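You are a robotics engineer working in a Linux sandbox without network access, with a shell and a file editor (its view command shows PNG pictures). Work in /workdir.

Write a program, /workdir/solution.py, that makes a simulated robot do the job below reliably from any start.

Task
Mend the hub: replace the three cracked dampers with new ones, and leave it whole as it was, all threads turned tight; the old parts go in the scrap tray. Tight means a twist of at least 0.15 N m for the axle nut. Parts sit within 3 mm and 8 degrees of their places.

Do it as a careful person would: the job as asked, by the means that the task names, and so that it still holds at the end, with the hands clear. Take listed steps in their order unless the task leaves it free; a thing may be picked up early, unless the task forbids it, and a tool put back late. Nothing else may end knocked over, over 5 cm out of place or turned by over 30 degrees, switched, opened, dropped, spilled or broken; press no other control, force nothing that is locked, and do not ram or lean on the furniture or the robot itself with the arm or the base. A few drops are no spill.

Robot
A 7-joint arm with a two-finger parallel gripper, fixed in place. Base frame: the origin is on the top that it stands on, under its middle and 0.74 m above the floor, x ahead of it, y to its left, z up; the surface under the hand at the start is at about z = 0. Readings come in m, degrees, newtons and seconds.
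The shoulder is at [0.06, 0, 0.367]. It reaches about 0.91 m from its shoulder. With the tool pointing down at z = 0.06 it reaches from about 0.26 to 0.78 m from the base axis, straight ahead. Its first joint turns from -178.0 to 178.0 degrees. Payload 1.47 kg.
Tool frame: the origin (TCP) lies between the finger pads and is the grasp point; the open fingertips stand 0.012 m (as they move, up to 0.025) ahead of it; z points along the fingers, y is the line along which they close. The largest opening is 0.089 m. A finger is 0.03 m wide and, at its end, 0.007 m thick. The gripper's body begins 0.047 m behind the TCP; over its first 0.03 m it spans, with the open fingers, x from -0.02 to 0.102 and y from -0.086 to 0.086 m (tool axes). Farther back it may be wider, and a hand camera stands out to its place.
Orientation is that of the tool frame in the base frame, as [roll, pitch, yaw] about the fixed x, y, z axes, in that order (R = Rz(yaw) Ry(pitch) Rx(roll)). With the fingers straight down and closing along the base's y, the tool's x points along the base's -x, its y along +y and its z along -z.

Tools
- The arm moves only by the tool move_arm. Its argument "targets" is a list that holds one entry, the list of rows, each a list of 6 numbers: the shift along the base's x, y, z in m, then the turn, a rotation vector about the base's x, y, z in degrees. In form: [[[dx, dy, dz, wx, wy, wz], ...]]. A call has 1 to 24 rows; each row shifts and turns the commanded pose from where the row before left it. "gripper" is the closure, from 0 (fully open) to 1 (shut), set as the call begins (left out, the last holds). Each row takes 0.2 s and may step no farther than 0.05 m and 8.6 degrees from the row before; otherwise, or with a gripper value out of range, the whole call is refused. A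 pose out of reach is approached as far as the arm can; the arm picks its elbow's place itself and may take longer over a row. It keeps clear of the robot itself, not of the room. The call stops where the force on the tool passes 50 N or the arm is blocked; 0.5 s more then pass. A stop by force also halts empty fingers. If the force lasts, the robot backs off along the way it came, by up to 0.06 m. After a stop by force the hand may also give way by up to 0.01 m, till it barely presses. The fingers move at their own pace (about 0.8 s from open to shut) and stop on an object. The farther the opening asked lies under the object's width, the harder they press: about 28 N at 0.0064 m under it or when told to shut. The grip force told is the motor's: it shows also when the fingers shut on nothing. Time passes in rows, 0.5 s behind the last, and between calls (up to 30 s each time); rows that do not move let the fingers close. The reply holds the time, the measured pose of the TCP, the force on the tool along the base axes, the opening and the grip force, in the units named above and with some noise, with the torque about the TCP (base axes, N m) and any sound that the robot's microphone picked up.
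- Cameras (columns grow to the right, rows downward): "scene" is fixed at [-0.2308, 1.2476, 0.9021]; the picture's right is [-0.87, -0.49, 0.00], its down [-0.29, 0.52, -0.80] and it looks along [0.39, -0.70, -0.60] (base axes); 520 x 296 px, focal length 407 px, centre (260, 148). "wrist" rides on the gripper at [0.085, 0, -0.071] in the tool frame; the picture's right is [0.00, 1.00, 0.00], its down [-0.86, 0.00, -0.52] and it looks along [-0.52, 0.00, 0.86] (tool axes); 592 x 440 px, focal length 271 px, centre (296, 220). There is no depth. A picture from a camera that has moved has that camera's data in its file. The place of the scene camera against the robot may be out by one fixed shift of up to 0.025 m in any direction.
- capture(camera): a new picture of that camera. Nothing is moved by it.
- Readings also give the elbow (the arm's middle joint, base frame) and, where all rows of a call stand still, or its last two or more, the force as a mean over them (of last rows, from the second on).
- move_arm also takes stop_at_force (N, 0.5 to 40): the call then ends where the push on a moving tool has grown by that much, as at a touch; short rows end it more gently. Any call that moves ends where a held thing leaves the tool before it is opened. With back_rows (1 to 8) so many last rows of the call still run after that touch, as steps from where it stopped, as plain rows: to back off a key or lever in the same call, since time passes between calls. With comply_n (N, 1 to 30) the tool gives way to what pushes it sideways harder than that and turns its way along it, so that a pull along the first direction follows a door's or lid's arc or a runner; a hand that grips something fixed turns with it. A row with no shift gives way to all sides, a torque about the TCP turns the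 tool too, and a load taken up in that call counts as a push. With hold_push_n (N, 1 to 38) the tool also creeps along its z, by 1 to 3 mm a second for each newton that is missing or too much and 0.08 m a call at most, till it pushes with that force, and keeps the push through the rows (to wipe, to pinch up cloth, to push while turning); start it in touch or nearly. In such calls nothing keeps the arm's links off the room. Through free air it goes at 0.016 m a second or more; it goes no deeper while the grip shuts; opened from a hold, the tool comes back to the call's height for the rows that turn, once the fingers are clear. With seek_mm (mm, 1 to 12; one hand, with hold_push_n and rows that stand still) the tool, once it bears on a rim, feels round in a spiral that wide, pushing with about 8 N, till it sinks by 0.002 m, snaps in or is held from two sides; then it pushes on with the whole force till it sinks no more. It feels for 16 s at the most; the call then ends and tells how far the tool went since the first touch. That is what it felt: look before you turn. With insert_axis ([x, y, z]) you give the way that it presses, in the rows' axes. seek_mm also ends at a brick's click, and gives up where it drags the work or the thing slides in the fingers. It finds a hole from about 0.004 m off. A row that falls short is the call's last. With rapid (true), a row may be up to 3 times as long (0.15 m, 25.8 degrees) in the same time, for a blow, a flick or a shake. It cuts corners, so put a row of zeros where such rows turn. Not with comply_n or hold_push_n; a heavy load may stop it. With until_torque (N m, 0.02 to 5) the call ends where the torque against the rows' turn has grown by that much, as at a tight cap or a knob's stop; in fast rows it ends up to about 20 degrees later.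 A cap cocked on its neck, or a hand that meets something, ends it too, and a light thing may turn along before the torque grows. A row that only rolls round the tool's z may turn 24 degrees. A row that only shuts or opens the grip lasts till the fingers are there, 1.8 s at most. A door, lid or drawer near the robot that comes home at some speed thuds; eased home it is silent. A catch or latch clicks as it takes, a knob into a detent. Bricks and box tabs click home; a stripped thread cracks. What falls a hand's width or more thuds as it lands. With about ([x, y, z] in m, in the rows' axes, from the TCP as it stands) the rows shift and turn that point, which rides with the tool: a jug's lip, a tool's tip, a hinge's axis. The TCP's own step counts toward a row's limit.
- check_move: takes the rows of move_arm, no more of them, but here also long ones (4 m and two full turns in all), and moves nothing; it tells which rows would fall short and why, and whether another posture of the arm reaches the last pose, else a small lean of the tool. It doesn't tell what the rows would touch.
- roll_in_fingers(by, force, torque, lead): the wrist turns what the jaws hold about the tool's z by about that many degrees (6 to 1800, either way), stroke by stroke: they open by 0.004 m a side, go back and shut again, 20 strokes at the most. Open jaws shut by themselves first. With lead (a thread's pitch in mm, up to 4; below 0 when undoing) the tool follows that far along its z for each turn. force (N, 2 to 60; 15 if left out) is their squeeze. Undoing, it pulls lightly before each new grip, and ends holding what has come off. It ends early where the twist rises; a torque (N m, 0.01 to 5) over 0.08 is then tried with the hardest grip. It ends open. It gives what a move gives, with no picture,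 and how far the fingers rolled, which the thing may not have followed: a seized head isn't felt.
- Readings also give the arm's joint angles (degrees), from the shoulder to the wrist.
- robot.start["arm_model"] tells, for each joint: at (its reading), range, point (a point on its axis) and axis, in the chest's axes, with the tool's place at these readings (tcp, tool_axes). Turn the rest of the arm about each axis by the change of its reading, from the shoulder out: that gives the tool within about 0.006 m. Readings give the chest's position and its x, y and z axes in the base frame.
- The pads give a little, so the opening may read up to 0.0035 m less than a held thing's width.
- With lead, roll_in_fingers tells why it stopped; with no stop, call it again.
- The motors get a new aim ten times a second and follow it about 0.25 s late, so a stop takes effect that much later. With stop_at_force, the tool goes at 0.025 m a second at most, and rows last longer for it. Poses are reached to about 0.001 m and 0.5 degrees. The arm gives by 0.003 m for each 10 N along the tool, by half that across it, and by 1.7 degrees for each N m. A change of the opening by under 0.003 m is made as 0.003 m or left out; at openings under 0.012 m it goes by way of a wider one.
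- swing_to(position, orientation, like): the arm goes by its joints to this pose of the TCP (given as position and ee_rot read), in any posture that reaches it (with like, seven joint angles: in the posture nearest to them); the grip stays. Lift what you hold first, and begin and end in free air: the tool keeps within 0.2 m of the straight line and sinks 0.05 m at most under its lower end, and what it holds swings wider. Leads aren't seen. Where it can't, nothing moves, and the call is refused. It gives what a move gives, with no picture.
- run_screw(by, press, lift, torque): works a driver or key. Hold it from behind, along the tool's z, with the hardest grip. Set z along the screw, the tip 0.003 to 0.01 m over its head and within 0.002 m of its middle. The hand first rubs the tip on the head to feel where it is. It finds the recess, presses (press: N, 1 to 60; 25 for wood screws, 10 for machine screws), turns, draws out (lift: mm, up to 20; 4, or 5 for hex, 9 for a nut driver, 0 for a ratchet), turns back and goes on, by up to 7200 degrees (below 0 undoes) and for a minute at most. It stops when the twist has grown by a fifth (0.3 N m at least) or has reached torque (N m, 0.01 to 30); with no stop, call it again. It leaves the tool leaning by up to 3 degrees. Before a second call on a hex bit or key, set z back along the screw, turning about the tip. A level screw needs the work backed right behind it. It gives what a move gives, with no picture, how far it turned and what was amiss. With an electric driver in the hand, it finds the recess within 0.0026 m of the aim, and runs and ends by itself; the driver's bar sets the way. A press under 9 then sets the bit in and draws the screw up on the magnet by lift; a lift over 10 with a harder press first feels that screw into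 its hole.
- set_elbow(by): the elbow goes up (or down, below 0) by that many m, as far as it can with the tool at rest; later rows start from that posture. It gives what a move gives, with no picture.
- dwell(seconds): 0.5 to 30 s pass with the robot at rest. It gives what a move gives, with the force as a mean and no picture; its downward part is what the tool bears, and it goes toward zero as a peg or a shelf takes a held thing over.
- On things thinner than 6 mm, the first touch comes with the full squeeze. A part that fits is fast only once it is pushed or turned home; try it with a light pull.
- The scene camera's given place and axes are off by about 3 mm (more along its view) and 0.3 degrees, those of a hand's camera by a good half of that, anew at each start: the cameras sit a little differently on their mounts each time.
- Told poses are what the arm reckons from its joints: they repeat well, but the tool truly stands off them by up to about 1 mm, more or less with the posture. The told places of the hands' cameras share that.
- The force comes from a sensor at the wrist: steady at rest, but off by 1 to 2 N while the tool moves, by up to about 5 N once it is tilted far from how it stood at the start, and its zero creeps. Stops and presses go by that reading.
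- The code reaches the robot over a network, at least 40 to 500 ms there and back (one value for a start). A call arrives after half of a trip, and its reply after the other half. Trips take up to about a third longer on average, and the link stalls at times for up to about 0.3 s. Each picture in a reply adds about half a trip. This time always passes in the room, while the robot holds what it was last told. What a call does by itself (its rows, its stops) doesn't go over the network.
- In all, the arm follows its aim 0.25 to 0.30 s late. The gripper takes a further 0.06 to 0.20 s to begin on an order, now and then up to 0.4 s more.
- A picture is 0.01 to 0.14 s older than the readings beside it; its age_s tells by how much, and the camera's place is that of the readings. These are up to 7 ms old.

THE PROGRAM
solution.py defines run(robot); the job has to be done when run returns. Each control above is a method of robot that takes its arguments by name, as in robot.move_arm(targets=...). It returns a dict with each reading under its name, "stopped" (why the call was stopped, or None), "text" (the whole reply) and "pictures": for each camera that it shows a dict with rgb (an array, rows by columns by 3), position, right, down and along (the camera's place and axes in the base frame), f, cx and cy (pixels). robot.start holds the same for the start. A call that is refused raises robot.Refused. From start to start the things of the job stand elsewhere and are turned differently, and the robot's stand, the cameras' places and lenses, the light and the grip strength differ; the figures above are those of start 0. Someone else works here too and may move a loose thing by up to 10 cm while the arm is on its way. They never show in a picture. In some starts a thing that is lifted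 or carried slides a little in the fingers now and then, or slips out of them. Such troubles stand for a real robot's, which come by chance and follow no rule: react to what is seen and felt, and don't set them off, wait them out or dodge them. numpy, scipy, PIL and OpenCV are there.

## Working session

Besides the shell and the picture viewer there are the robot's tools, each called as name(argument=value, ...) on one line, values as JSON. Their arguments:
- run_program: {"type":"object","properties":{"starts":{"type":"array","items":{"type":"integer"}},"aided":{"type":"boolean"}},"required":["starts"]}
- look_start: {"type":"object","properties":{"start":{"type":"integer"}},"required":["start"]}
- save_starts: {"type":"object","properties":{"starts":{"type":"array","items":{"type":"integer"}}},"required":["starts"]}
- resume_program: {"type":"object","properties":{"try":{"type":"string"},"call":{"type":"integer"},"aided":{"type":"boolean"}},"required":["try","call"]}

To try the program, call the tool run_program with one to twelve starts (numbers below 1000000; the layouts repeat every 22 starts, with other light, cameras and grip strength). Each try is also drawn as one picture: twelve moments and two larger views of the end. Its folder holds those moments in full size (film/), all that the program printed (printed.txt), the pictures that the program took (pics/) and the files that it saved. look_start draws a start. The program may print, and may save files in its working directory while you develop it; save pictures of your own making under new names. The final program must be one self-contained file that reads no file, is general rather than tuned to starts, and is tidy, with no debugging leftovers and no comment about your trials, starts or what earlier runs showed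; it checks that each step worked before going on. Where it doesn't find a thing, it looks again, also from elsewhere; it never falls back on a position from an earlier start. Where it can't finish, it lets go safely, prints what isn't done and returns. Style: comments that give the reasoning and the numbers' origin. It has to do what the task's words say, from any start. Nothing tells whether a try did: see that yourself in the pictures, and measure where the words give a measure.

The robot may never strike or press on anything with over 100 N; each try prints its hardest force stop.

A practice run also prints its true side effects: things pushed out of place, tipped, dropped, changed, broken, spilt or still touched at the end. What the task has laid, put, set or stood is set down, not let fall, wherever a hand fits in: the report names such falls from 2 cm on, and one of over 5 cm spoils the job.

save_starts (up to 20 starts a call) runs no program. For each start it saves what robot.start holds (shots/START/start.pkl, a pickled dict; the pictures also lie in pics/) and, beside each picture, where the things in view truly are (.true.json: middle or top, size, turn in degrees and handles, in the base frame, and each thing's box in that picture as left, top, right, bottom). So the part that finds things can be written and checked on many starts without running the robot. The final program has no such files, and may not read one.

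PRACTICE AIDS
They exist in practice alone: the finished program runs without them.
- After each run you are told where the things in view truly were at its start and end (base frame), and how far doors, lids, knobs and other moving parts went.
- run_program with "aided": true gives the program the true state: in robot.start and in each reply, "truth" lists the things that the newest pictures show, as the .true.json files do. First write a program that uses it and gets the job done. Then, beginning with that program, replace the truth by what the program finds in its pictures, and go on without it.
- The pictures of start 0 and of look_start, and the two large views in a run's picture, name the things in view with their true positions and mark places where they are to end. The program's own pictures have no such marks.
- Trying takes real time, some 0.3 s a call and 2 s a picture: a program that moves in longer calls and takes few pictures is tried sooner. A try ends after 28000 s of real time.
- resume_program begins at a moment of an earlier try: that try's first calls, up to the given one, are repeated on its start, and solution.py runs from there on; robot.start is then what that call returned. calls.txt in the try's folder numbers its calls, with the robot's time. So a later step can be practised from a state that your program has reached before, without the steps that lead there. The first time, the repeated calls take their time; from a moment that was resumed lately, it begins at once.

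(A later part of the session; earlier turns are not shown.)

```bash
cd /workdir && ls && wc -l src/*.py && diff -r src tmp/src_057 | head -300
```

```text
__pycache__
build.sh
dev.py
devcfg.py
lib0.py
lib1.py
log.txt
main0.py
pics
runs
shots
solution.py
src
start0
tmp
   267 src/10_vision.py
    51 src/20_fit.py
   373 src/30_things.py
   172 src/40_room.py
   187 src/50_arm.py
   507 src/60_worker.py
   413 src/70_job.py
  1970 total
diff -r src/10_vision.py tmp/src_057/10_vision.py
4d3
< import itertools
diff -r src/30_things.py tmp/src_057/30_things.py
108,109c108
<     # It lies flat, on its mouth, on its back or on a flank.
<     # The jaws take its tips, its mouth and back, its faces, or a flank and the far tip.
---
>     # It lies flat, on its mouth, on its back or on a flank; the jaws take its tips, mouth and back, or its faces.
117,119c116
<                        ((0, 0, 0.012), (0, 0, 1), 0.024, ((0.011, 0, 0), (0, 0.015, 0)))]
<                 + [((-0.0033, -0.0073 * y, 0.012), (-0.557, 0.830 * y, 0), 0.045, (0.012 * UP, (0.002, 0.0013 * y, 0)))
<                    for y in (1, -1)],
---
>                        ((0, 0, 0.012), (0, 0, 1), 0.024, ((0.011, 0, 0), (0, 0.015, 0)))],
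diff -r src/60_worker.py tmp/src_057/60_worker.py
16d15
< UPRIGHT_REACH = 0.7  # how far from the shoulder the hand gets to the bench without leaning
46,50c45,46
< def other_grasps(kind, pose, asides=ticks(0.012, 0.004), depths=np.arange(0.010, -0.006, -0.002)):
<     """Any grasp that leans by under 60 degrees: the tool's pose, the width, and the share of the hold that the pads cover.
< 
<     The fingertips go `depths` past the middle of the hold, and `asides` off it.
<     """
---
> def other_grasps(kind, pose):
>     """Any grasp that leans by under 60 degrees: the tool's pose, the width, and the share of the hold that the pads cover."""
62,66c58,63
<                 for aside, depth in itertools.product(asides, depths):
<                     x, _, ahead = (patch @ R + [aside, 0, -depth]).T
<                     share = np.mean((np.abs(x) < 0.014) & (ahead < -0.001)) * abs(y @ axis) ** 8
<                     if share > 0.2 and z[2] < -0.5:
<                         yield Pose(middle - R @ [aside, 0, fingertip(width) - depth], R), width, share
---
>                 for aside in np.arange(-0.012, 0.013, 0.004):
>                     for depth in np.arange(0.010, -0.006, -0.002):
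>                         x, _, ahead = (patch @ R + [aside, 0, -depth]).T
>                         share = np.mean((np.abs(x) < 0.014) & (ahead < -0.001)) * abs(y @ axis) ** 8
>                         if share > 0.2 and z[2] < -0.5:
>                             yield Pose(middle - R @ [aside, 0, fingertip(width) - depth], R), width, share
93c90
<     for lean, side in [(0, 0)] + [(lean, side) for lean in (15, 30, 45) for side in range(0, 360, 45)]:
---
>     for lean, side in [(0, 0)] + [(lean, side) for lean in (15, 30) for side in range(0, 360, 45)]:
244,247c241
<         """Look at a point from above, with the camera to one side and the leaflet not in between.
< 
<         Where the hand would not get there it leans, stays farther off, or turns less to the side.
<         """
---
>         """Look at a point from above, with the camera to one side; the hand leans where it would not reach."""
249,255c243,249
<         for share, more, lean in itertools.product((1, 0.3), (0, 0.06, 0.12, 0.2), range(0, 61, 15)):
<             R = turn(level(toward + 90), -lean) @ pointing_down(toward + share * side)
<             tool = Pose(point - R @ (CAMERA.p + (distance + more) * SIGHT), R)
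<             sight = np.linspace(point, tool @ CAMERA.p, 20)[3:]
<             if self.room.leaflet.gaps(sight).min() > 0 and self.is_free(tool, [FULL_OPENING], 0.025):
<                 self.travel(tool)
<                 return self.look()
---
>         for more in (0, 0.06, 0.12, 0.2):
>             for lean in (0, 15, 30, 45, 60):
>                 R = turn(level(toward + 90), -lean) @ pointing_down(toward + side)
>                 tool = Pose(point - R @ (CAMERA.p + (distance + more) * SIGHT), R)
>                 if self.is_free(tool, [FULL_OPENING], 0.025):
>                     self.travel(tool)
>                     return self.look()
384c378
<         """Push a part that is hemmed in to where it can be taken, or at least has more room and is in easier reach."""
---
>         """Push a part that is hemmed in to where it has more room."""
393,409c387,391
<             return (all(gap(share * way, 0.0045) > min(gap(0, 0.0045), 0) - 0.003 for share in (0.2, 0.4, 0.7, 1))
<                     and self.room.floor(part.middle + way) > bottom - 0.012
<                     and self.room.lookup(self.room.to_edge, part.middle + way) > 0.03)
< 
<         def cost(way):
<             beyond = max(span(part.middle + way, SHOULDER) - UPRIGHT_REACH, 0)
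<             return 0.1 * np.linalg.norm(way) - min(gap(way, 0.018), 0.04) + 2 * beyond
< 
<         def frees(way):
<             """A push may fall short, so some grasp has to be free from halfway on."""
<             return all(any(self.can_enter(tool, width, without=part)
<                            for tool, width, _ in other_grasps(part.kind, part.pose.shifted(share * way), [0], [0.002]))
<                        for share in (0.6, 1))
< 
<         ways = (length * level(heading) for length in (0.02, 0.04, 0.06) for heading in range(0, 360, 15))
<         ways = sorted(filter(is_open, ways), key=cost)
<         for way in itertools.chain(filter(frees, ways), ways[:20]):
---
>             return (all(gap(share * way, 0.01) > min(gap(0, 0.01), 0) - 0.003 for share in (0.2, 0.4, 0.7, 1))
>                     and self.room.floor(part.middle + way) > bottom - 0.012)
> 
>         ways = filter(is_open, (length * level(heading) for length in (0.02, 0.04, 0.06) for heading in range(0, 360, 15)))
>         for way in sorted(ways, key=lambda way: 0.1 * np.linalg.norm(way) - min(gap(way, 0.018), 0.04))[:20]:
```

```bash
cd /workdir && cat src/60_worker.py
```

```text
# ---------------------------------------------------------------------------------------------
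# Taking parts up and setting them down.

PLAY = 0.016  # the jaws come and go this much wider than the part; at a pinch a third of it does
HOVER = 0.06  # from this far back the camera sees a part clear of the fingers
SIGHT = np.array([-0.33, 0, 0.944])  # the line of sight, in the tool's frame, that is best clear of them
FLAT = [0.003, 0.003, 0, 0, 0, 5]  # the slack of a part that lies on something level
LOOSE = [0.004, 0.004, 0.004, 8, 8, 8]  # and of one that may lean
BERTH = 0.018  # what a swing leaves between the hand and anything else
# What the hand leaves on its way in, by choice and at a pinch. From 0 down it may brush the soft
# cloth, and use up the padding round its links: that way ends at any touch.
MARGINS = (0.001, 0.0, -0.004)
SWEEP = (-150, 105)  # the headings between which the raised arm is clear of its mast
UPRIGHT_REACH = 0.7  # how far from the shoulder the hand gets to the bench without leaning
TOUCH = 4.0  # N; twice what the force reads wrong by in motion


def play(margin):
    return PLAY if margin > 0 else PLAY / 3


def awkwardness(tool, side=0):
    """A cost that rises steeply toward the end of the wrist's range, where the camera points at the robot."""
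    return 3 * (wrap(tool.yaw - azimuth(tool.p) - side) / 180) ** 4


def lowest_point(tool, opening):
    hand = placed(tool, hand_spheres(round(opening, 3)))
    return (hand[:, 2] - hand[:, 3]).min()


def seating_grasps(part):
    """Poses of the tool, in the part's frame, with which the part can be put in its place; each with a cost."""
    kind = part.kind
    above = [kind.holds[0][0][0], 0, kind.tips + fingertip(kind.width)]
    for heading in kind.headings:
        grasp = Pose(above, pointing_down(heading))
        cost = awkwardness(part.goal @ grasp) if part.goal else 0
        # From 1.5 on, at 150 degrees, the wrist is at its end. Over a pocket the camera sees best from outside.
        if cost < 1.5:
            yield cost + 0.5 * (kind is NEW_DAMPER and heading != 0), grasp


def other_grasps(kind, pose, asides=ticks(0.012, 0.004), depths=np.arange(0.010, -0.006, -0.002)):
    """Any grasp that leans by under 60 degrees: the tool's pose, the width, and the share of the hold that the pads cover.

    The fingertips go `depths` past the middle of the hold, and `asides` off it.
    """
    for middle, axis, width, sides in kind.holds:
        middle, axis = pose @ middle, pose.R @ axis
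        patch = np.array([(a, b) for a in np.linspace(-1, 1, 9) for b in np.linspace(-1, 1, 7)]) @ np.array(sides) @ pose.R.T
        if abs(axis[2]) > 0.65:
            continue
        # Up to 20 degrees askew the pads still hold by friction, so the jaws may also close level.
        closings = [axis, unit(axis * [1, 1, 0])] if 0.2 < abs(axis[2]) < 0.35 else [axis]
        for y in np.vstack([closings, np.negative(closings)]):
            for pitch in range(-50, 51, 10):
                z = turn(y, pitch) @ (y * y[2] - UP) / np.sqrt(1 - y[2] ** 2)
                R = np.c_[np.cross(y, z), y, z]
                for aside, depth in itertools.product(asides, depths):
                    x, _, ahead = (patch @ R + [aside, 0, -depth]).T
                    share = np.mean((np.abs(x) < 0.014) & (ahead < -0.001)) * abs(y @ axis) ** 8
                    if share > 0.2 and z[2] < -0.5:
                        yield Pose(middle - R @ [aside, 0, fingertip(width) - depth], R), width, share


def releases(kind, grip, width):
    """Ways to set down a part that is held so, best first: a cost, and the tool's pose over a place at the origin.

    A part that is let go within 30 degrees of a rest drops onto it (the spacer tips back up to 54, a damper up to 41).
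    """
    found = []
    for pitch in range(-30, 61, 10):
        R = pointing_down(0, pitch)
        fall, regrips = kind.nearest_rest(R @ grip.R)
        lean = angle_between(fall[2], UP)
        if lean < 6:
            R, lean = fall @ R, 0
        tool = kind.laid(R @ grip.R, np.zeros(3), 0) @ grip.inverse()
        drop = max(0, 0.0015 - lowest_point(tool, width))
        if lean <= 30 and drop < 0.01:
            found.append((10 * regrips + lean / 10 + abs(pitch) / 30 + 500 * drop, tool.shifted(drop * UP)))
    return sorted(found, key=lambda f: f[0])


def pushes(corners, direction):
    """Poses of the tool, each with a cost, that have the shut fingertips just behind a part and under its top."""
    middle, top = corners.mean(0), corners[:, 2].max()
    rear = middle + direction * ((corners - middle) @ direction).min()
    tips = box_corners(*finger_boxes(0)[0])[1::2, :] * [1, 1, 0]
    for lean, side in [(0, 0)] + [(lean, side) for lean in (15, 30, 45) for side in range(0, 360, 45)]:
        for twist in range(-150, 151, 30):
            R = turn(level(side), lean) @ pointing_down(heading_of(direction) + twist)
            front = np.abs(tips @ R.T @ direction).max() + 0.003
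            for z in (middle[2], top - 0.004):
                tip = np.append((rear - front * direction)[:2], z)
                yield lean + 1000 * z, Pose(tip - fingertip(0) * R[:, 2], R)


class Worker:
    """Moves about the room, looks for parts, takes them up and sets them down."""

    def __init__(self, robot):
        self.arm, self.room = Arm(robot), Room()
        self.cast = colour_cast(robot.start['pictures']['wrist'])
        self.mount = None  # the camera's true seat, once it is measured
        self.held = self.grip = None  # the part in the jaws, and its pose in the tool's frame
        self.chosen, self.failed = None, []  # the tool's pose that is being tried, and those that went wrong
        self.balked = None  # where the held part could not be set down
        # Swings stay above this height: over the leaflet till that is found, then over all that is loose.
        self.lowest = 0.36

    def is_clear(self, spheres, margin, without):
        spheres = np.c_[spheres[:, :3], np.maximum(spheres[:, 3] + margin, 0)]
        return self.room.clearance(spheres, without, cloth=margin > 0) > 0 and self.room.wall_gap(spheres) > 0

    def is_free(self, tool, openings, margin, without=None):
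        """Whether the arm reaches this pose, and keeps the margin there."""
        hand = np.vstack([hand_spheres(round(opening, 3)) for opening in openings])
        angles = self.arm.chain.solve(tool) if self.is_clear(placed(tool, hand), margin, without) else None
        return is_plain(angles) and self.is_clear(self.arm.chain.spheres(angles, hand), margin, without)

    def can_enter(self, tool, width, margin=MARGINS[0], without=None):
        """Whether the hand is free at this pose and on its way in."""
        return all(self.is_free(backed_off(tool, back), (width, width + play(margin)), least, without)
                   for back, least in ((0, margin), (HOVER, max(margin, 0)), (HOVER / 3, margin)))

    def choose(self, options, suits):
        """Of (cost, tool pose, width), the cheapest that suits. What has failed twice is left out."""
        for _, tool, width in sorted(options, key=lambda option: option[0]):
            failures = sum(np.linalg.norm(tool.p - old.p) < 0.01 and np.abs(tool.R - old.R).max() < 0.2 for old in self.failed)
            if failures < 2 and suits(tool, width):
                self.chosen = tool
                return tool, width
        return None

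    def lifted(self, pose, height, hand, seed=None):
        """The pose lifted to this height and till the hand is clear, and its joint angles; None if out of reach.

        If need be it is drawn toward the middle of the arm's reach, 0.4 from the shoulder, where the slanting way is free.
        """
        easier = np.sign(0.4 - span(pose.p, SHOULDER)) * level(azimuth(pose.p))
        odd = None
        for shift in (0, 0.03, 0.08, 0.15):
            higher = pose.shifted(max(height - pose.p[2], 0) * UP + shift * easier)
            while self.room.clearance(placed(higher, hand), floor=self.lowest) < BERTH + 0.003:
                higher = higher.shifted(0.005 * UP)
            if shift:
                gaps = [self.room.clearance(placed(Pose(p, pose.R), hand)) for p in np.linspace(pose.p, higher.p, 25)]
                if min(gaps) < min(gaps[0] - 0.001, 0.005):
                    continue
            angles = self.arm.chain.solve(higher, seed)
            if is_plain(angles):
                return higher, angles
            if angles is not None and not odd:
                odd = higher, angles
        return odd

    def cross(self, goal, tries):
        """Go up, swing across and come down; as low as is clear, so that a part that slips has least far to fall.

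        Tells whether the robot found a way in so many tries.
        """
        hand = hand_spheres(round(self.arm.opening, 3))
        if self.held:
            hand = np.vstack([hand, placed(self.grip, np.array(filled(self.held.kind.low, self.held.kind.high, 0.025, 0)))])
        # The wall's place is a guess on the safe side: an arm that seems to be in it may go on, but no deeper.
        least_wall_gap = min(0, self.room.wall_gap(self.arm.chain.spheres(self.arm.joints, hand)) - 0.005)

        def is_wide(angles, is_high):
            """The robot itself keeps its links off its stand, but knows nothing of what it holds."""
            spheres = self.arm.chain.spheres(angles, hand)
            gap = min(self.room.clearance(spheres, self.room.stand, self.lowest), self.room.clearance(spheres[:len(hand)]))
            return (is_high or gap > BERTH) and self.room.wall_gap(spheres) > least_wall_gap

        def is_open(start, first, end, last):
            # Each step of the check moves the hand by about 0.02 m.
            count = 2 + int(np.abs((last - first) / [1.5, 1.5, 2, 2, 4, 4, 10]).max())
            # A swing sinks by 0.05 at the most: from 0.5 up, whatever way the robot takes is over all things.
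            return all(is_wide(angles, min(start.p[2], end.p[2]) > 0.5) for angles in np.linspace(first, last, count)[1:])

        for height in np.arange(0.09, 0.6, 0.02):
            start, first = self.lifted(self.arm.aim, height, hand, self.arm.joints) or (self.arm.aim, self.arm.joints)
            end, last = self.lifted(goal, height, hand) or (None, None)
            if not (end and is_open(start, first, end, last)):
                continue
            if np.linalg.norm(start.p - self.arm.aim.p) > 0.001:
                # Beside its mast the robot cuts the rise short; over the leaflet's top (0.27) it is high enough as it is.
                if self.arm.toward(start) and self.arm.pose.p[2] < 0.3:
                    raise Mishap('the hand was held up on its way')
                # On the way up the arm picks its elbow's place itself, which may make for another swing.
                if np.abs(self.arm.joints - first).max() > 15 and not is_open(start, self.arm.joints, end, last):
                    continue
            if self.arm.swing(end, last):
                if np.linalg.norm(goal.p - end.p) > 0.001:
                    self.arm.glide(goal, 0.03)
                return True
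            tries -= 1
            if not tries:
                break
        return False

    def travel(self, goal):
        """Close to the robot one posture may not lead to the next, and far out the arc between them may meet the wall.

        Then the way is by a plain posture out in the open.
        """
        if not (self.cross(goal, 2) or self.cross(self.aloft(azimuth(self.arm.aim.p), 0.38), 8) and self.cross(goal, 8)):
            raise Mishap('the arm finds no way')

    def aloft(self, toward, height, pitch=0):
        """A pose high up, as near to this heading as the mast and the wall allow, and as close in as the mast does."""
        headings = sorted(range(*SWEEP), key=lambda heading: abs(heading - toward))
        poses = (Pose(SHOULDER + 0.44 * level(heading) + height * UP, pointing_down(heading, pitch)) for heading in headings)
        return max(poses, key=lambda pose: min(self.room.wall_gap(placed(pose, hand_spheres(FULL_OPENING))), 0.05))

    def look(self):
        """A view with the hand blanked out. What it holds is measured first, as it may have slid."""
        view = View(self.arm.picture(), self.cast, self.mount or Pose())
        blank_out_hand(view, self.arm.opening, 3 if self.mount else 8)
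        if self.held:
            self.measure_grip(view)
            blank_out(view, view.tool @ self.grip @ self.held.kind.shape.corners, 3)
        return view

    def measure_grip(self, view):
        """Between flat pads a part can only slide along the tool's x and z and turn about its y."""
        kind, pose, axes = self.held.kind, view.tool @ self.grip, view.tool.R
        shape, middle = kind.held_shape, pose @ kind.middle
        steady = fit(shape, pose, [view], [0.001, 0.0005, 0.0003, 0.3, 1, 2], (4, 3, 2, 1.5), axes)[0]
        # Only the sprocket is so big that it also looks smaller when it has slid down.
        turned = [Pose(middle - sunk * UP, turn(axes[:, 1], angle) @ pose.R) @ Pose(-kind.middle)
                  for angle in range(-30, 31, 10) for sunk in ((0, 0.005, 0.01) if kind is SPROCKET else (0,))]
        slid, rating = best_fit(shape, turned, [view], 0.012, [0.003, 0.0005, 0.003, 0.3, 6, 2], axes)
        # One picture tells the distance poorly, so a shift along the line of sight is no sign of a slide.
        aside = np.linalg.norm(np.cross(slid @ kind.middle - steady @ kind.middle, unit(middle - view.camera.p)))
        has_slid = (rating > max(kind.sure, 1.15 * rate(shape, steady, [view]))
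                    and (aside > 0.001 or np.linalg.norm(rotation_vector(slid.R @ steady.R.T)) > 6))
        self.grip = view.tool.inverse() @ (slid if has_slid else steady)

    def look_at(self, point, distance, side=0):
        """Look at a point from above, with the camera to one side and the leaflet not in between.

        Where the hand would not get there it leans, stays farther off, or turns less to the side.
        """
        toward = azimuth(point)
        for share, more, lean in itertools.product((1, 0.3), (0, 0.06, 0.12, 0.2), range(0, 61, 15)):
            R = turn(level(toward + 90), -lean) @ pointing_down(toward + share * side)
            tool = Pose(point - R @ (CAMERA.p + (distance + more) * SIGHT), R)
            sight = np.linspace(point, tool @ CAMERA.p, 20)[3:]
            if self.room.leaflet.gaps(sight).min() > 0 and self.is_free(tool, [FULL_OPENING], 0.025):
                self.travel(tool)
                return self.look()
        return None

    def overview(self, toward):
        """Look over the bench from high up."""
        self.travel(self.aloft(toward, 0.5, 35))
        return self.look()

    def without_known(self, kind, views):
        """The views with the parts of this kind blanked out whose places are known."""
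        views = [copy.deepcopy(view) for view in views if view]
        for part in self.room.parts():
            if part.kind is kind:
                for view in views:
                    blank_out(view, part.pose @ kind.shape.corners, 1)
        return views

    def sightings(self, kind, views):
        """Places on the bench where a part of this kind may be, each with how doubtful it is (0 to 1)."""
        for view in self.without_known(kind, views):
            if kind is SPROCKET:
                seen = [(pose @ kind.middle, 1) for z in (0, 0.03, 0.06) for pose in find_bolt_circle(view, z)[:1]]
            else:
                seen = [(self.room.sighted(view.camera.p, place, kind.middle[2]), share)
                        for place, share in blobs(view, kind.colour, kind.middle[2], kind.areas)]
            yield from ((place, 1 - share) for place, share in seen if place is not None)

    def find(self, part, views=()):
        """Look for a part: in these views, round where it was last, then over the whole bench.

        A clear find ends the search; without one it goes on to the end, and the likeliest counts.
        """
        kind = part.kind
        guess = np.append(part.middle[:2], self.room.floor(part.middle))
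        passed, finds = [other.middle for other in self.room.parts()], []

        def is_at(place, spread=0.0):
            rating, pose = self.examine(kind, place, spread)
            if rating > kind.sure:
                finds.append((rating - 0.05 * part.doubts_at(pose @ kind.middle), pose))
            return any(rating > kind.sure + 0.1 for rating, _ in finds)

        def is_in(views, most_doubt):
            seen = sorted(self.sightings(kind, views), key=lambda s: span(s[0], guess) + 0.5 * s[1])
            for place, _ in [s for s in seen if s[1] <= most_doubt or span(s[0], guess) < 0.08][:12]:
                if all(span(place, other) > 0.015 for other in passed):
                    passed.append(place)
                    if is_at(place):
                        return True
            return False

        # Against the hub a part may make no patch of its own: there it is combed out by its edges.
        if not (is_in(views, 0.5) or any(is_in([self.look_at(guess, 0.33, side)], 0.5) for side in (0, 90))
                or is_at(guess, 0.08) or is_in([self.overview(azimuth(guess) + side) for side in (0, -35, 35)], 1.0) or finds):
            raise Mishap(f'the {kind.name} is not to be found')
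        pose = max(finds, key=lambda find: find[0])[1]
        if kind is SPROCKET:
            # It looks the same every 60 degrees; likeliest it has turned least.
            pose = pose @ Pose.upright((0, 0, 0), 60 * round((part.pose.yaw - pose.yaw) / 60))
        part.pose, part.known, part.fitted = pose, True, False

    def examine(self, kind, centre, spread):
        """Look round a place from two sides, which gives height and lean too. Gives the best rating and pose."""
        views = self.without_known(kind, [self.look_at(centre, 0.2 + spread / 2, side) for side in (-60, 60)])
        options = []
        for place in square(centre, spread, 0.04) if views else []:
            place[2] = self.room.floor(place) + kind.middle[2]
            pose, _ = best_fit(kind.shape, kind.attitudes(place), views, 0.02, LOOSE, rise=0.03, blur=2)
            if self.is_decoy(kind, pose @ kind.middle):
                continue
            # Top and bottom look much alike unless the height is held. It is likeliest that a part
            # lies flat and right way up, so the other ways have to fit better by some hundredths.
            for face in (pose, kind.turned_over(pose)):
                for start, slack, odds in ((self.settled(kind, face), FLAT, 1), (face, LOOSE, 0.9)):
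                    option = fit(kind.shape, start, views, slack)[0]
                    options.append((rate(kind.shape, option, views) * (odds - 0.05 * (option.tilt > 120)), option))
        return max(options, key=lambda option: option[0], default=(0, None))

    def is_decoy(self, kind, middle):
        """What seems to lie inside another part or on the leaflet is a piece of that.

        The sprocket's boss looks much like the spacer, which cannot lie nearer than 0.028 to its axis.
        """
        parts = self.room.parts()
        return (any(thing.gaps(middle[None])[0] < 0 for thing in parts + [self.room.leaflet])
                or any((kind, part.kind) == (SPACER, SPROCKET) and span(middle, part.middle) < 0.026 for part in parts))

    def settled(self, kind, pose):
        """Where a part comes to rest from this pose."""
        middle = pose @ kind.middle
        pose = kind.laid(kind.nearest_rest(pose.R)[0] @ pose.R, middle, self.room.floor(middle))
        return kind.turned_over(pose) if kind.two_sided and pose.tilt > 120 else pose

    def confirm(self, part):
        """Look whether a loose part is still where it is thought to be, and correct its place."""
        pose, rating = best_fit(part.kind.shape, [part.pose], [self.look()], 0.008, FLAT)
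        if rating > part.kind.sure:
            part.pose = pose
        # One that was found again where it could not be made out before merely shows badly from here.
        elif not part.doubts_at(part.middle):
            part.doubt()
            self.chosen = None
            raise Mishap(f'the {part.kind.name} is not where it was')

    def choose_grasp(self, part, side):
        """A grasp that can seat the part if there is one, else the one that brings it nearest to upright.

        Gives the tool's pose in the part's frame, the width that is held, and the opening to come with.
        """
        kind = part.kind

        @functools.lru_cache
        def others():
            return [(cost + angle_between(tool.R[:, 2], -UP) / 30 + 2 * (1 - share) + awkwardness(tool), tool, width)
                    for tool, width, share in other_grasps(kind, part.pose) if lowest_point(tool, width) > 0.001
                    for cost, _ in releases(kind, tool.inverse() @ part.pose, width)[:1]]

        seating = [(cost + awkwardness(part.pose @ grasp, side), part.pose @ grasp, kind.width)
                   for cost, grasp in seating_grasps(part)]
        for margin in MARGINS:
            suits = functools.partial(self.can_enter, margin=margin, without=part)
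            choice = self.choose(seating, suits) or (kind is not SPROCKET and self.choose(others(), suits))
            if choice:
                return part.pose.inverse() @ choice[0], choice[1], choice[1] + play(margin)
        part.doubt()
        self.push_out(part)
        raise Mishap(f'the fingers cannot get at the {kind.name}')

    def push_out(self, part):
        """Push a part that is hemmed in to where it can be taken, or at least has more room and is in easier reach."""
        corners = part.pose @ part.kind.shape.corners
        bottom = corners[:, 2].min()

        def gap(way, height):
            return self.room.gaps(corners * [1, 1, 0] + way + (bottom + height) * UP, part).min()

        def is_open(way):
            """Whether the part keeps off its neighbours, and on what bears it."""
            return (all(gap(share * way, 0.0045) > min(gap(0, 0.0045), 0) - 0.003 for share in (0.2, 0.4, 0.7, 1))
                    and self.room.floor(part.middle + way) > bottom - 0.012
                    and self.room.lookup(self.room.to_edge, part.middle + way) > 0.03)

        def cost(way):
            beyond = max(span(part.middle + way, SHOULDER) - UPRIGHT_REACH, 0)
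            return 0.1 * np.linalg.norm(way) - min(gap(way, 0.018), 0.04) + 2 * beyond

        def frees(way):
            """A push may fall short, so some grasp has to be free from halfway on."""
            return all(any(self.can_enter(tool, width, without=part)
                           for tool, width, _ in other_grasps(part.kind, part.pose.shifted(share * way), [0], [0.002]))
                       for share in (0.6, 1))

        ways = (length * level(heading) for length in (0.02, 0.04, 0.06) for heading in range(0, 360, 15))
        ways = sorted(filter(is_open, ways), key=cost)
        for way in itertools.chain(filter(frees, ways), ways[:20]):
            def suits(tool, width):
                return all(self.is_clear(placed(tool.shifted(share * way), hand_spheres(width)), MARGINS[-1], part)
                           for share in (0, 1, 0.5, 0.25, 0.75)) and self.can_enter(tool, width, MARGINS[-1], part)

            choice = self.choose([(cost, tool, 0) for cost, tool in pushes(corners, unit(way))], suits)
            if choice:
                self.travel(backed_off(choice[0], HOVER))
                self.arm.shut()
                self.arm.toward(choice[0], 0.004, stop_at_force=TOUCH)
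                if np.linalg.norm(choice[0].p - self.arm.pose.p) < 0.005:
                    self.arm.step(way, pace=0.003, stop_at_force=2 * TOUCH)
                    part.pose = part.pose.shifted(way)
                return

    def pinch(self, part, side=0):
        """Shut the jaws on a part, by choice with the camera this far round from pointing outward."""
        grasp, width, opening = self.choose_grasp(part, side)
        self.travel(backed_off(part.pose @ grasp, HOVER))
        self.arm.open(opening)
        if not part.fitted:
            self.confirm(part)
        tool = part.pose @ grasp
        # The hand is in line with the part before the fingers get to it.
        if not self.arm.toward(backed_off(tool, 0.035), 0.005, stop_at_force=TOUCH):
            self.arm.toward(tool, 0.004, stop_at_force=TOUCH)
        # The pads give by up to 0.0035; the nut is 0.006 wider over its flange.
        if np.linalg.norm(tool.p - self.arm.pose.p) > 0.003 or not -0.004 < self.arm.shut() - width < 0.007:
            part.doubt()
            raise Mishap(f'the jaws missed the {part.kind.name}')

    def lift(self, part, height):
        """Lift the part in the jaws slowly, till its bottom is at this height."""
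        grip = self.arm.pose.inverse() @ part.pose
        self.held, self.grip = part, grip.shifted([0, -(grip @ part.kind.middle)[1], 0])
        part.known, part.fitted, part.fallen, part.doubts = False, False, False, []
        self.chosen = self.balked = None
        self.arm.glide(self.arm.aim.shifted((height - part.kind.bottom(part.pose)) * UP), 0.012)
        self.look()

    def held_bottom(self):
        return self.held.kind.bottom(self.arm.pose @ self.grip)

    def let_go(self):
        """Open the jaws and draw back; gives the part, at the pose that it was let go in."""
        part, self.held = self.held, None
        part.pose = self.arm.pose @ self.grip
        self.arm.open(self.arm.opening + PLAY)
        self.arm.glide(backed_off(self.arm.aim, HOVER), 0.015)
        return part

    def set_down(self, places):
        """Set the held part down at the best of (cost, place). Tells whether there was room at any."""
        kind, width = self.held.kind, self.arm.width

        def suits(tool, width):
            """The part, raised off its floor, keeps 0.006 from its neighbours; and once upright it can be taken for seating."""
            if self.room.gaps(tool @ self.grip @ kind.shape.corners + 0.008 * UP).min() < 0.006 or not self.can_enter(tool, width):
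                return False
            pose = self.settled(kind, tool @ self.grip)
            return kind is OLD_DAMPER or pose.tilt > 10 or any(
                self.can_enter(pose @ grasp, kind.width) for _, grasp in seating_grasps(self.held))

        places = [(cost, place) for cost, place in places if self.balked is None or span(place, self.balked) > 0.04]
        options = [(cost + 10 * dearness + abs(side) / 300, Pose.upright(place, azimuth(place) + side) @ tool, width)
                   for cost, tool in releases(kind, self.grip, width)[:7]
                   for dearness, place in places[:60] for side in range(-150, 151, 15)]
        choice = self.choose(options, suits)
        if not choice:
            return False
        tool = choice[0]
        self.travel(tool.shifted(HOVER * UP))
        self.look()
        place = tool @ self.grip @ kind.middle
        if not self.arm.toward(tool.shifted(0.012 * UP), 0.005, stop_at_force=TOUCH):
            self.arm.toward(tool.shifted(-0.012 * UP), 0.002, stop_at_force=TOUCH)
        # An early touch at a second place too means that the part hangs lower than thought: it is down.
        if self.held_bottom() > self.room.floor(place) + 0.012 and self.balked is None:
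            self.balked = place
            raise Mishap(f'something is in the way of the {kind.name}')
        self.chosen = None
        part = self.let_go()
        part.pose, part.known = self.settled(kind, part.pose), True
        self.confirm(part)
        return True

    def recover(self):
        """After a mishap: keep hold of a part that is still in the jaws, else open them and draw back."""
        if self.chosen:
            self.failed.append(self.chosen)
        self.chosen, self.arm.width = None, 0.0
        if self.held and not self.arm.shut():
            self.held.pose, self.held.fallen = self.arm.pose @ self.grip, True
            self.held = None
        if not self.held:
            if self.arm.reply['finger_force'] > 2:
                self.arm.open(self.arm.opening + PLAY)
            if self.arm.pose.p[2] < 0.2:
                self.arm.toward(backed_off(self.arm.aim, 0.03), 0.015)
```

```bash
cd /workdir && cat src/40_room.py src/50_arm.py
```

```text
# ---------------------------------------------------------------------------------------------
# The room, as far as the arm has to keep clear of it.

SHOULDER = np.array([0.06, 0.0, 0.0])
# The robot's own plate, which overhangs the bench, its column, and the mast behind it.
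STAND_BLOCKS = [block((-0.145, -0.125, 0), (0.145, 0.23, 0.102)), block((-0.02, -0.08, 0), (0.14, 0.08, 0.42), 0.08),
                block((-0.14, 0.15, 0), (-0.08, 0.21, 1.2), 0.03)]
HUB_BLOCKS = [post(0.08, 0, 0.008), post(0.066, 0, 0.05), post(0.058, 0, 0.06), post(0.006, 0, AXLE_TOP)]
BOARD_BLOCKS = [block((-0.112, -0.112, 0), (0.112, 0.112, BOARD_TOP))]
TRAY_BLOCKS = ([block((-0.1, -0.08, 0), (0.1, 0.08, TRAY_FLOOR))]
               + [block((x, -0.081, 0), (x + 0.006, 0.081, TRAY_RIM)) for x in (-0.101, 0.095)]
               + [block((-0.101, y, 0), (0.101, y + 0.006, TRAY_RIM)) for y in (-0.081, 0.075)])
EASEL_DEPTH = 0.21
LEAFLET_BLOCKS = [block((-0.22, -0.008, 0), (0.22, 0.04, 0.315), R=turn([1, 0, 0], -30)),
                  block((-0.22, 0.12, 0), (0.22, EASEL_DEPTH, 0.265))]
CLOTH_TOP = 0.055


def azimuth(point):
    return heading_of(point - SHOULDER)


def span(points, point):
    """The level distance."""
    return np.linalg.norm((np.asarray(points) - point)[..., :2], axis=-1)


class Thing:
    """Something that takes up room. While it is not `known`, its pose only says where to look first."""

    def __init__(self, blocks, pose, known=True):
        self.blocks, self.pose, self.known = blocks, pose, known

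    def gaps(self, points):
        """The distance from each point to it, below 0 inside."""
        local, gaps = self.pose.inverse() @ points, np.inf
        for frame, half, rounding in self.blocks:
            x, y, z = (np.abs((local - frame.p) @ frame.R) - half + [rounding, rounding, 0]).T
            across = np.hypot(np.maximum(x, 0), np.maximum(y, 0)) + np.minimum(np.maximum(x, y), 0) - rounding
            gaps = np.minimum(gaps, np.hypot(np.maximum(across, 0), np.maximum(z, 0)) + np.minimum(np.maximum(across, z), 0))
        return gaps


class Part(Thing):
    """A thing that is handled. `fitted` tells that it sits in the hub or on its axle."""

    def __init__(self, kind):
        super().__init__(kind.blocks, Pose(), known=False)
        self.kind, self.fitted = kind, False
        self.goal = None  # the pose that it is to be seated in, if its yaw there is not free
        self.fallen = False  # it got where it is by slipping out of the jaws
        self.doubts = []  # where it seemed to be since it was last in hand, but could not be made out or taken

    @property
    def middle(self):
        return self.pose @ self.kind.middle

    @property
    def may_stay(self):
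        """What has fallen into its place may lie badly: it is set down anew, unless it cannot be got at."""
        return not self.fallen or len(self.doubts) > 3

    def doubt(self):
        """Have the part looked for anew."""
        self.known = self.fitted = False
        self.doubts.append(self.middle)

    def doubts_at(self, place):
        return sum(span(place, other) < 0.005 for other in self.doubts)


class Room:
    """The things found so far, and maps of the bench in square cells."""

    CELL, CORNER = 0.005, -0.95

    def __init__(self):
        self.stand, self.leaflet = Thing(STAND_BLOCKS, Pose()), Thing(LEAFLET_BLOCKS, Pose(), False)
        self.things = [self.stand, self.leaflet]
        lines = np.arange(self.CORNER, 1.0, self.CELL)
        self.cells = np.dstack([*np.meshgrid(lines, lines), np.zeros((len(lines),) * 2)])
        self.bare = np.zeros(self.cells.shape[:2], bool)
        self.to_cloth = self.to_edge = np.ones(self.bare.shape)

    def add(self, thing):
        self.things.append(thing)
        return thing

    def parts(self):
        """The parts whose places are known."""
        return [thing for thing in self.things if thing.known and isinstance(thing, Part)]

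    def lookup(self, grid, points):
        index = np.clip(np.round((points[..., :2] - self.CORNER) / self.CELL).astype(int), 0, len(grid) - 1)
        return grid[index[..., 1], index[..., 0]]

    def depth_in(self, mask):
        """How far each cell lies inside the mask."""
        return cv2.distanceTransform(mask.astype(np.uint8), cv2.DIST_L2, 5) * self.CELL

    def map_bench(self, views):
        """A cell is bare if any view shows blue there, and under the yellow cloth if all that see it agree."""
        def count(masks, height):
            return sum(v.sample(m.astype(np.float32), v.project(self.cells + height * UP)) > 0.5 for v, m in zip(views, masks))

        blue = (count([colour_mask(v, 'blue') for v in views], 0) > 0) | self.bare
        blue = cv2.morphologyEx(blue.astype(np.uint8), cv2.MORPH_CLOSE, np.ones((3, 3)))
        _, labels, stats, _ = cv2.connectedComponentsWithStats(blue)
        if len(stats) > 1:
            hull = cv2.convexHull(cv2.findNonZero((labels == 1 + stats[1:, 4].argmax()).astype(np.uint8)))
            self.to_edge = self.depth_in(cv2.fillConvexPoly(np.zeros_like(blue), hull, 1))
            self.bare = (blue > 0) & (self.to_edge > 0)
        yellow, seen = count([colour_mask(v, 'gold') for v in views], 0.015), count([v.usable for v in views], 0.015)
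        # Patches under 0.03 m across are the nut and the bolts.
        cloth = cv2.morphologyEx(((yellow > 0) & (yellow >= seen)).astype(np.uint8), cv2.MORPH_OPEN, np.ones((6, 6)))
        self.to_cloth = self.depth_in(cloth == 0)

    def gaps(self, points, without=None):
        """The distance from each point to the nearest thing on the bench."""
        gaps = [thing.gaps(points) for thing in self.things if thing.known and thing is not without]
        return np.min(gaps + [np.ones(len(points))], axis=0)

    def solid(self, points):
        """Which of the points are in the bench or in a thing that is big enough to bear a part."""
        big = [t for t in self.things if t.known and (not isinstance(t, Part) or t.kind is SPROCKET)]
        return np.min([points[:, 2]] + [thing.gaps(points) for thing in big], axis=0) < 1e-6

    def clearance(self, spheres, without=None, floor=0.0, cloth=True):
        """The least gap between these spheres (x, y, z, radius) and anything else."""
        points = spheres[:, :3]
        gaps = np.minimum(self.gaps(points, without), points[:, 2] - floor)
        if cloth:
            gaps = np.minimum(gaps, np.maximum(self.lookup(self.to_cloth, points), points[:, 2] - CLOTH_TOP))
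        return (gaps - spheres[:, 3]).min()

    def wall_gap(self, spheres):
        """The least gap between these spheres and the wall, which may stand right behind the leaflet's easel."""
        back = (self.leaflet.pose.inverse() @ spheres[:, :3])[:, 1] + spheres[:, 3]
        return EASEL_DEPTH - back.max() if self.leaflet.known else 1.0

    def floor(self, place):
        """The height of what a part at this place would lie on."""
        heights = np.arange(0, 0.1, 0.0005)
        return heights[self.solid(np.array([(place[0], place[1], z) for z in heights]))].max()

    def sighted(self, eye, place, height):
        """Where a part seen toward `place` has its middle, `height` over what bears it; None off the bench."""
        ray = (place - eye) / (eye[2] - place[2])
        points = eye + ray * np.append(np.arange(0, eye[2], 0.002), eye[2])[:, None]
        hit = points[self.solid(points).argmax()]
        aloft = hit[2] > 0.03 and min(thing.gaps(hit[None])[0] for thing in (self.stand, self.leaflet)) < 0.015
        return hit - ray * height if self.lookup(self.to_edge, hit) > 0 and not aloft else None

    def free_places(self, radius, near, shunned):
        """Bare places in easy reach for a part of this radius, each with a cost, best first.

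        Best is close to `near`, with room for the hand, and well off the `shunned` points and the bench's edge.
        The arc round the shoulder that leads there should miss the leaflet, or the part has to be carried high.
        """
        places = self.cells[::3, ::3].reshape(-1, 3)
        places = places[(np.abs(span(places, SHOULDER) - 0.48) < 0.17) & self.lookup(self.bare, places)]
        gaps = [self.gaps(places + z * UP) for z in (0.003, 0.025)] + [self.lookup(self.depth_in(self.bare), places)]
        room = np.min(gaps, axis=0) - radius
        start, ends = ((points - SHOULDER) @ [1, 1j, 0] for points in (near, places))
        arcs = [start * (ends / start) ** share for share in (0.25, 0.5, 0.75, 1)]
        passing = np.min([self.leaflet.gaps(SHOULDER + np.c_[z.real, z.imag, 0 * z.real] + 0.1 * UP) for z in arcs], axis=0)
        costs = (span(places, near) + 4 * np.maximum(0.045 - room, 0) + 3 * np.maximum(0.13 - passing, 0)
                 + 3 * np.maximum(0.14 - self.lookup(self.to_edge, places), 0)
                 + sum(2 * np.maximum(0.145 + radius - span(places, point), 0) for point in shunned))
        return [(costs[i], places[i]) for i in np.argsort(costs) if room[i] > 0.012]


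# ---------------------------------------------------------------------------------------------
# The arm.

FULL_OPENING = 0.089
ROW_GRAIN = np.repeat([0.0001, 0.1], 3)


class Mishap(Exception):
    """A step went wrong; another try may mend it."""


def pointing_down(heading, pitch=0.0):
    """The tool's axes with the camera on this side; `pitch` swings the fingers toward that side."""
    return turn(UP, heading) @ turn([0, 1, 0], -pitch) @ np.diag([1.0, -1.0, -1.0])


def backed_off(tool, distance):
    return tool.shifted(-distance * tool.R[:, 2])


def placed(pose, spheres):
    return np.c_[pose @ spheres[:, :3], spheres[:, 3]]


def filled(low, high, spacing, radius):
    """Spheres all through a box."""
    xs, ys, zs = (np.linspace(a, b, 2 + int(abs(b - a) / spacing)) for a, b in zip(low, high))
    return [(x, y, z, radius) for x in xs for y in ys for z in zs]


@functools.lru_cache
def hand_spheres(opening):
    """The hand in the tool's frame: points on the pads, small spheres on the links, the palm, the body and the camera."""
    rows = []
    for i, corners in enumerate(finger_boxes(opening)):
        # The pads' points are close enough for the tray's wall not to pass between them.
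        rows += filled(*corners, *((0.0055, 0) if i < 2 else (0.025, 0.005)))
    rows += [(0, y, -0.067, 0.02) for y in (-0.02, 0.02)] + [(0, 0, z, 0.048) for z in (-0.12, -0.15, -0.19, -0.24)]
    rows += [(0.083, y, -0.072, 0.026) for y in (-0.025, 0, 0.025)] + [(0.065, 0, -0.11, 0.035)]
    return np.array(rows)


def is_plain(angles):
    """Whether there is such a posture, and its elbow is up: with the elbow far round, the arm is in its own way."""
    return angles is not None and abs(angles[2]) < 50


class Chain:
    """The arm's joints, from the robot's own model of them."""

    def __init__(self, start):
        model, chest = start['arm_model'], np.array(start['chest position'])
        self.zero, self.points = np.array(model['at']), model['point'] + chest
        self.axes = model['axis'] / np.linalg.norm(model['axis'], axis=1)[:, None]
        self.tool = Pose(model['tcp'] + chest, Rotation.from_matrix(np.transpose(model['tool_axes'])).as_matrix())
        # Plans leave each joint 10 degrees, and keep the elbow bent: at 40 degrees it has 0.015 m to give.
        self.limits = (np.array(model['range']) + [10, -10]).T
        self.limits[0, 3] = 40

    def forward(self, angles):
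        """The tool's pose, and a point on and the direction of each joint's axis."""
        R, shift, points, axes = np.eye(3), np.zeros(3), [], []
        for point, axis, angle in zip(self.points, self.axes, np.radians(angles - self.zero)):
            points.append(R @ point + shift)
            axes.append(R @ axis)
            R = R @ cv2.Rodrigues(axis * angle)[0]
            shift = points[-1] - R @ point
        return Pose(shift, R) @ self.tool, np.array(points), np.array(axes)

    def solve(self, pose, seed=None):
        """Joint angles for a tool pose, or None. Without a seed: the plain posture, elbow up."""
        if seed is None:
            toward = azimuth(backed_off(pose, 0.2).p)
            seed = [toward, 20, 0, 110, 0, 50, wrap(toward - pose.yaw)]
        angles = np.clip(seed, *self.limits)
        for _ in range(30):
            tool, points, axes = self.forward(angles)
            # A radian counts as 0.3 m.
            error = np.r_[pose.p - tool.p, 0.3 * cv2.Rodrigues(pose.R @ tool.R.T)[0].ravel()]
            if np.linalg.norm(error) < 3e-4:
                return angles
            slopes = np.vstack([np.cross(axes, tool.p - points).T, 0.3 * axes.T])
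            for _ in range(2):
                step = np.degrees(slopes.T @ np.linalg.solve(slopes @ slopes.T + 1e-4 * np.eye(6), error))
                slopes[:, np.where(step > 0, angles >= self.limits[1], angles <= self.limits[0])] = 0
            angles = np.clip(angles + step / max(1, np.abs(step).max() / 25), *self.limits)
        return None

    def spheres(self, angles, hand):
        """The hand, the forearm, and the elbow's motor, which stands out to the right, at these angles."""
        tool, points, axes = self.forward(angles)
        arm = np.vstack([np.linspace(points[5], points[3], 6), points[3] - 0.06 * axes[3]])
        return np.vstack([placed(tool, hand), np.c_[arm, np.full(7, 0.06)]])


class Arm:
    """The robot's calls. `pose` is the measured pose; `aim` the commanded one, from which the rows count."""

    def __init__(self, robot):
        self.robot, self.chain = robot, Chain(robot.start)
        self.width = 0.0  # of what the jaws hold
        self.note(robot.start, None)

    def note(self, reply, aim):
        self.reply, self.opening, self.joints = reply, reply['grip_width'], np.array(reply['joint angles'])
        self.pose = Pose(reply['position'], Rotation.from_euler('xyz', reply['ee_rot'], degrees=True).as_matrix())
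        # The robot drops an aim that it cannot get to, and takes up the measured pose.
        self.aim = aim if aim and np.linalg.norm(aim.p - self.pose.p) < 0.006 else self.pose
        if self.width and (self.opening < max(self.width - 0.006, 0.014) or reply['finger_force'] < 5):
            self.width = 0.0
            raise Mishap('the part slipped')

    def step(self, shift=(0, 0, 0), rotation=(0, 0, 0), pace=0.04, turn_pace=8.0, **options):
        """Move by a shift and a turn, so far a row at the most. Tells whether the move was stopped."""
        count = max(1, int(np.ceil(max(np.linalg.norm(shift) / pace, np.linalg.norm(rotation) / turn_pace) - 1e-6)))
        # The robot rounds each row, so the way is marked out on its grain: then the errors do not add up.
        marks = np.round(np.linspace(0, np.r_[shift, rotation], count + 1) / ROW_GRAIN) * ROW_GRAIN
        for done in range(0, count, 24):
            rows = np.diff(marks[done:done + 25], axis=0).round(4)
            reply = self.robot.move_arm(targets=[rows.tolist()], **options)
            way = rows.sum(0) * np.repeat([1, np.pi / 180], 3)
            if not reply['stopped']:
                self.note(reply, self.aim.nudged(way))
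                continue
            # After a touch the aim lies on the rows' line, as far along as the tool got.
            share = (reply['position'] - self.aim.p) @ way[:3] / max(way[:3] @ way[:3], 1e-9)
            self.note(reply, self.aim.nudged(share * way) if 'stop_at_force' in options else None)
            return True
        return False

    def toward(self, goal, pace=0.04, **options):
        return self.step(goal.p - self.aim.p, rotation_vector(goal.R @ self.aim.R.T), pace, **options)

    def glide(self, goal, pace=0.04, **options):
        """Go straight to a pose that is expected to be free."""
        if self.toward(goal, pace, **options) or np.linalg.norm(goal.p - self.pose.p) > 0.006:
            raise Mishap('the hand was held up on its way')

    def swing_once(self, goal, angles):
        """Go to a pose by the joints. Tells whether the robot found a way."""
        orientation = Rotation.from_matrix(goal.R).as_euler('xyz', degrees=True)
        try:
            reply = self.robot.swing_to(position=goal.p.tolist(), orientation=orientation.tolist(), like=angles.tolist())
        except self.robot.Refused:
            return False
        self.note(reply, goal)
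        if reply['stopped']:
            raise Mishap('the arm was held up on its way')
        return True

    def swing(self, goal, angles):
        """Swing at one go if the robot will. Between unlike postures it takes only stages, kept from sagging."""
        def goes_part_way(share):
            posture = self.joints + share * (angles - self.joints)
            stage = self.chain.forward(posture)[0]
            stage.p[2] = max(stage.p[2], self.aim.p[2], goal.p[2])
            posture = self.chain.solve(stage, posture)
            return posture is not None and self.swing_once(stage, posture)

        for _ in range(8):
            if self.swing_once(goal, angles):
                return True
            if not any(map(goes_part_way, (0.5, 0.3, 0.15))):
                break
        return False

    def open(self, opening):
        self.width = 0.0
        self.step(gripper=max(0.0, 1 - opening / FULL_OPENING))

    def shut(self):
        """Shut the jaws; gives the width of what they hold, 0 if nothing or just the axle (0.012; parts are 0.016 up)."""
        self.step(gripper=1.0)
        self.width = self.opening if self.opening > 0.014 else 0.0
        return self.width

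    def load(self):
        """The upward force on the tool, as a mean at rest."""
        self.note(self.robot.dwell(seconds=0.5), self.aim)
        return self.reply['mean force'][2]

    def picture(self):
        # A picture is up to 0.14 s older than the pose that is told with it: let the arm come to rest.
        time.sleep(0.3)
        return self.robot.capture(camera='wrist')['pictures']['wrist']
```

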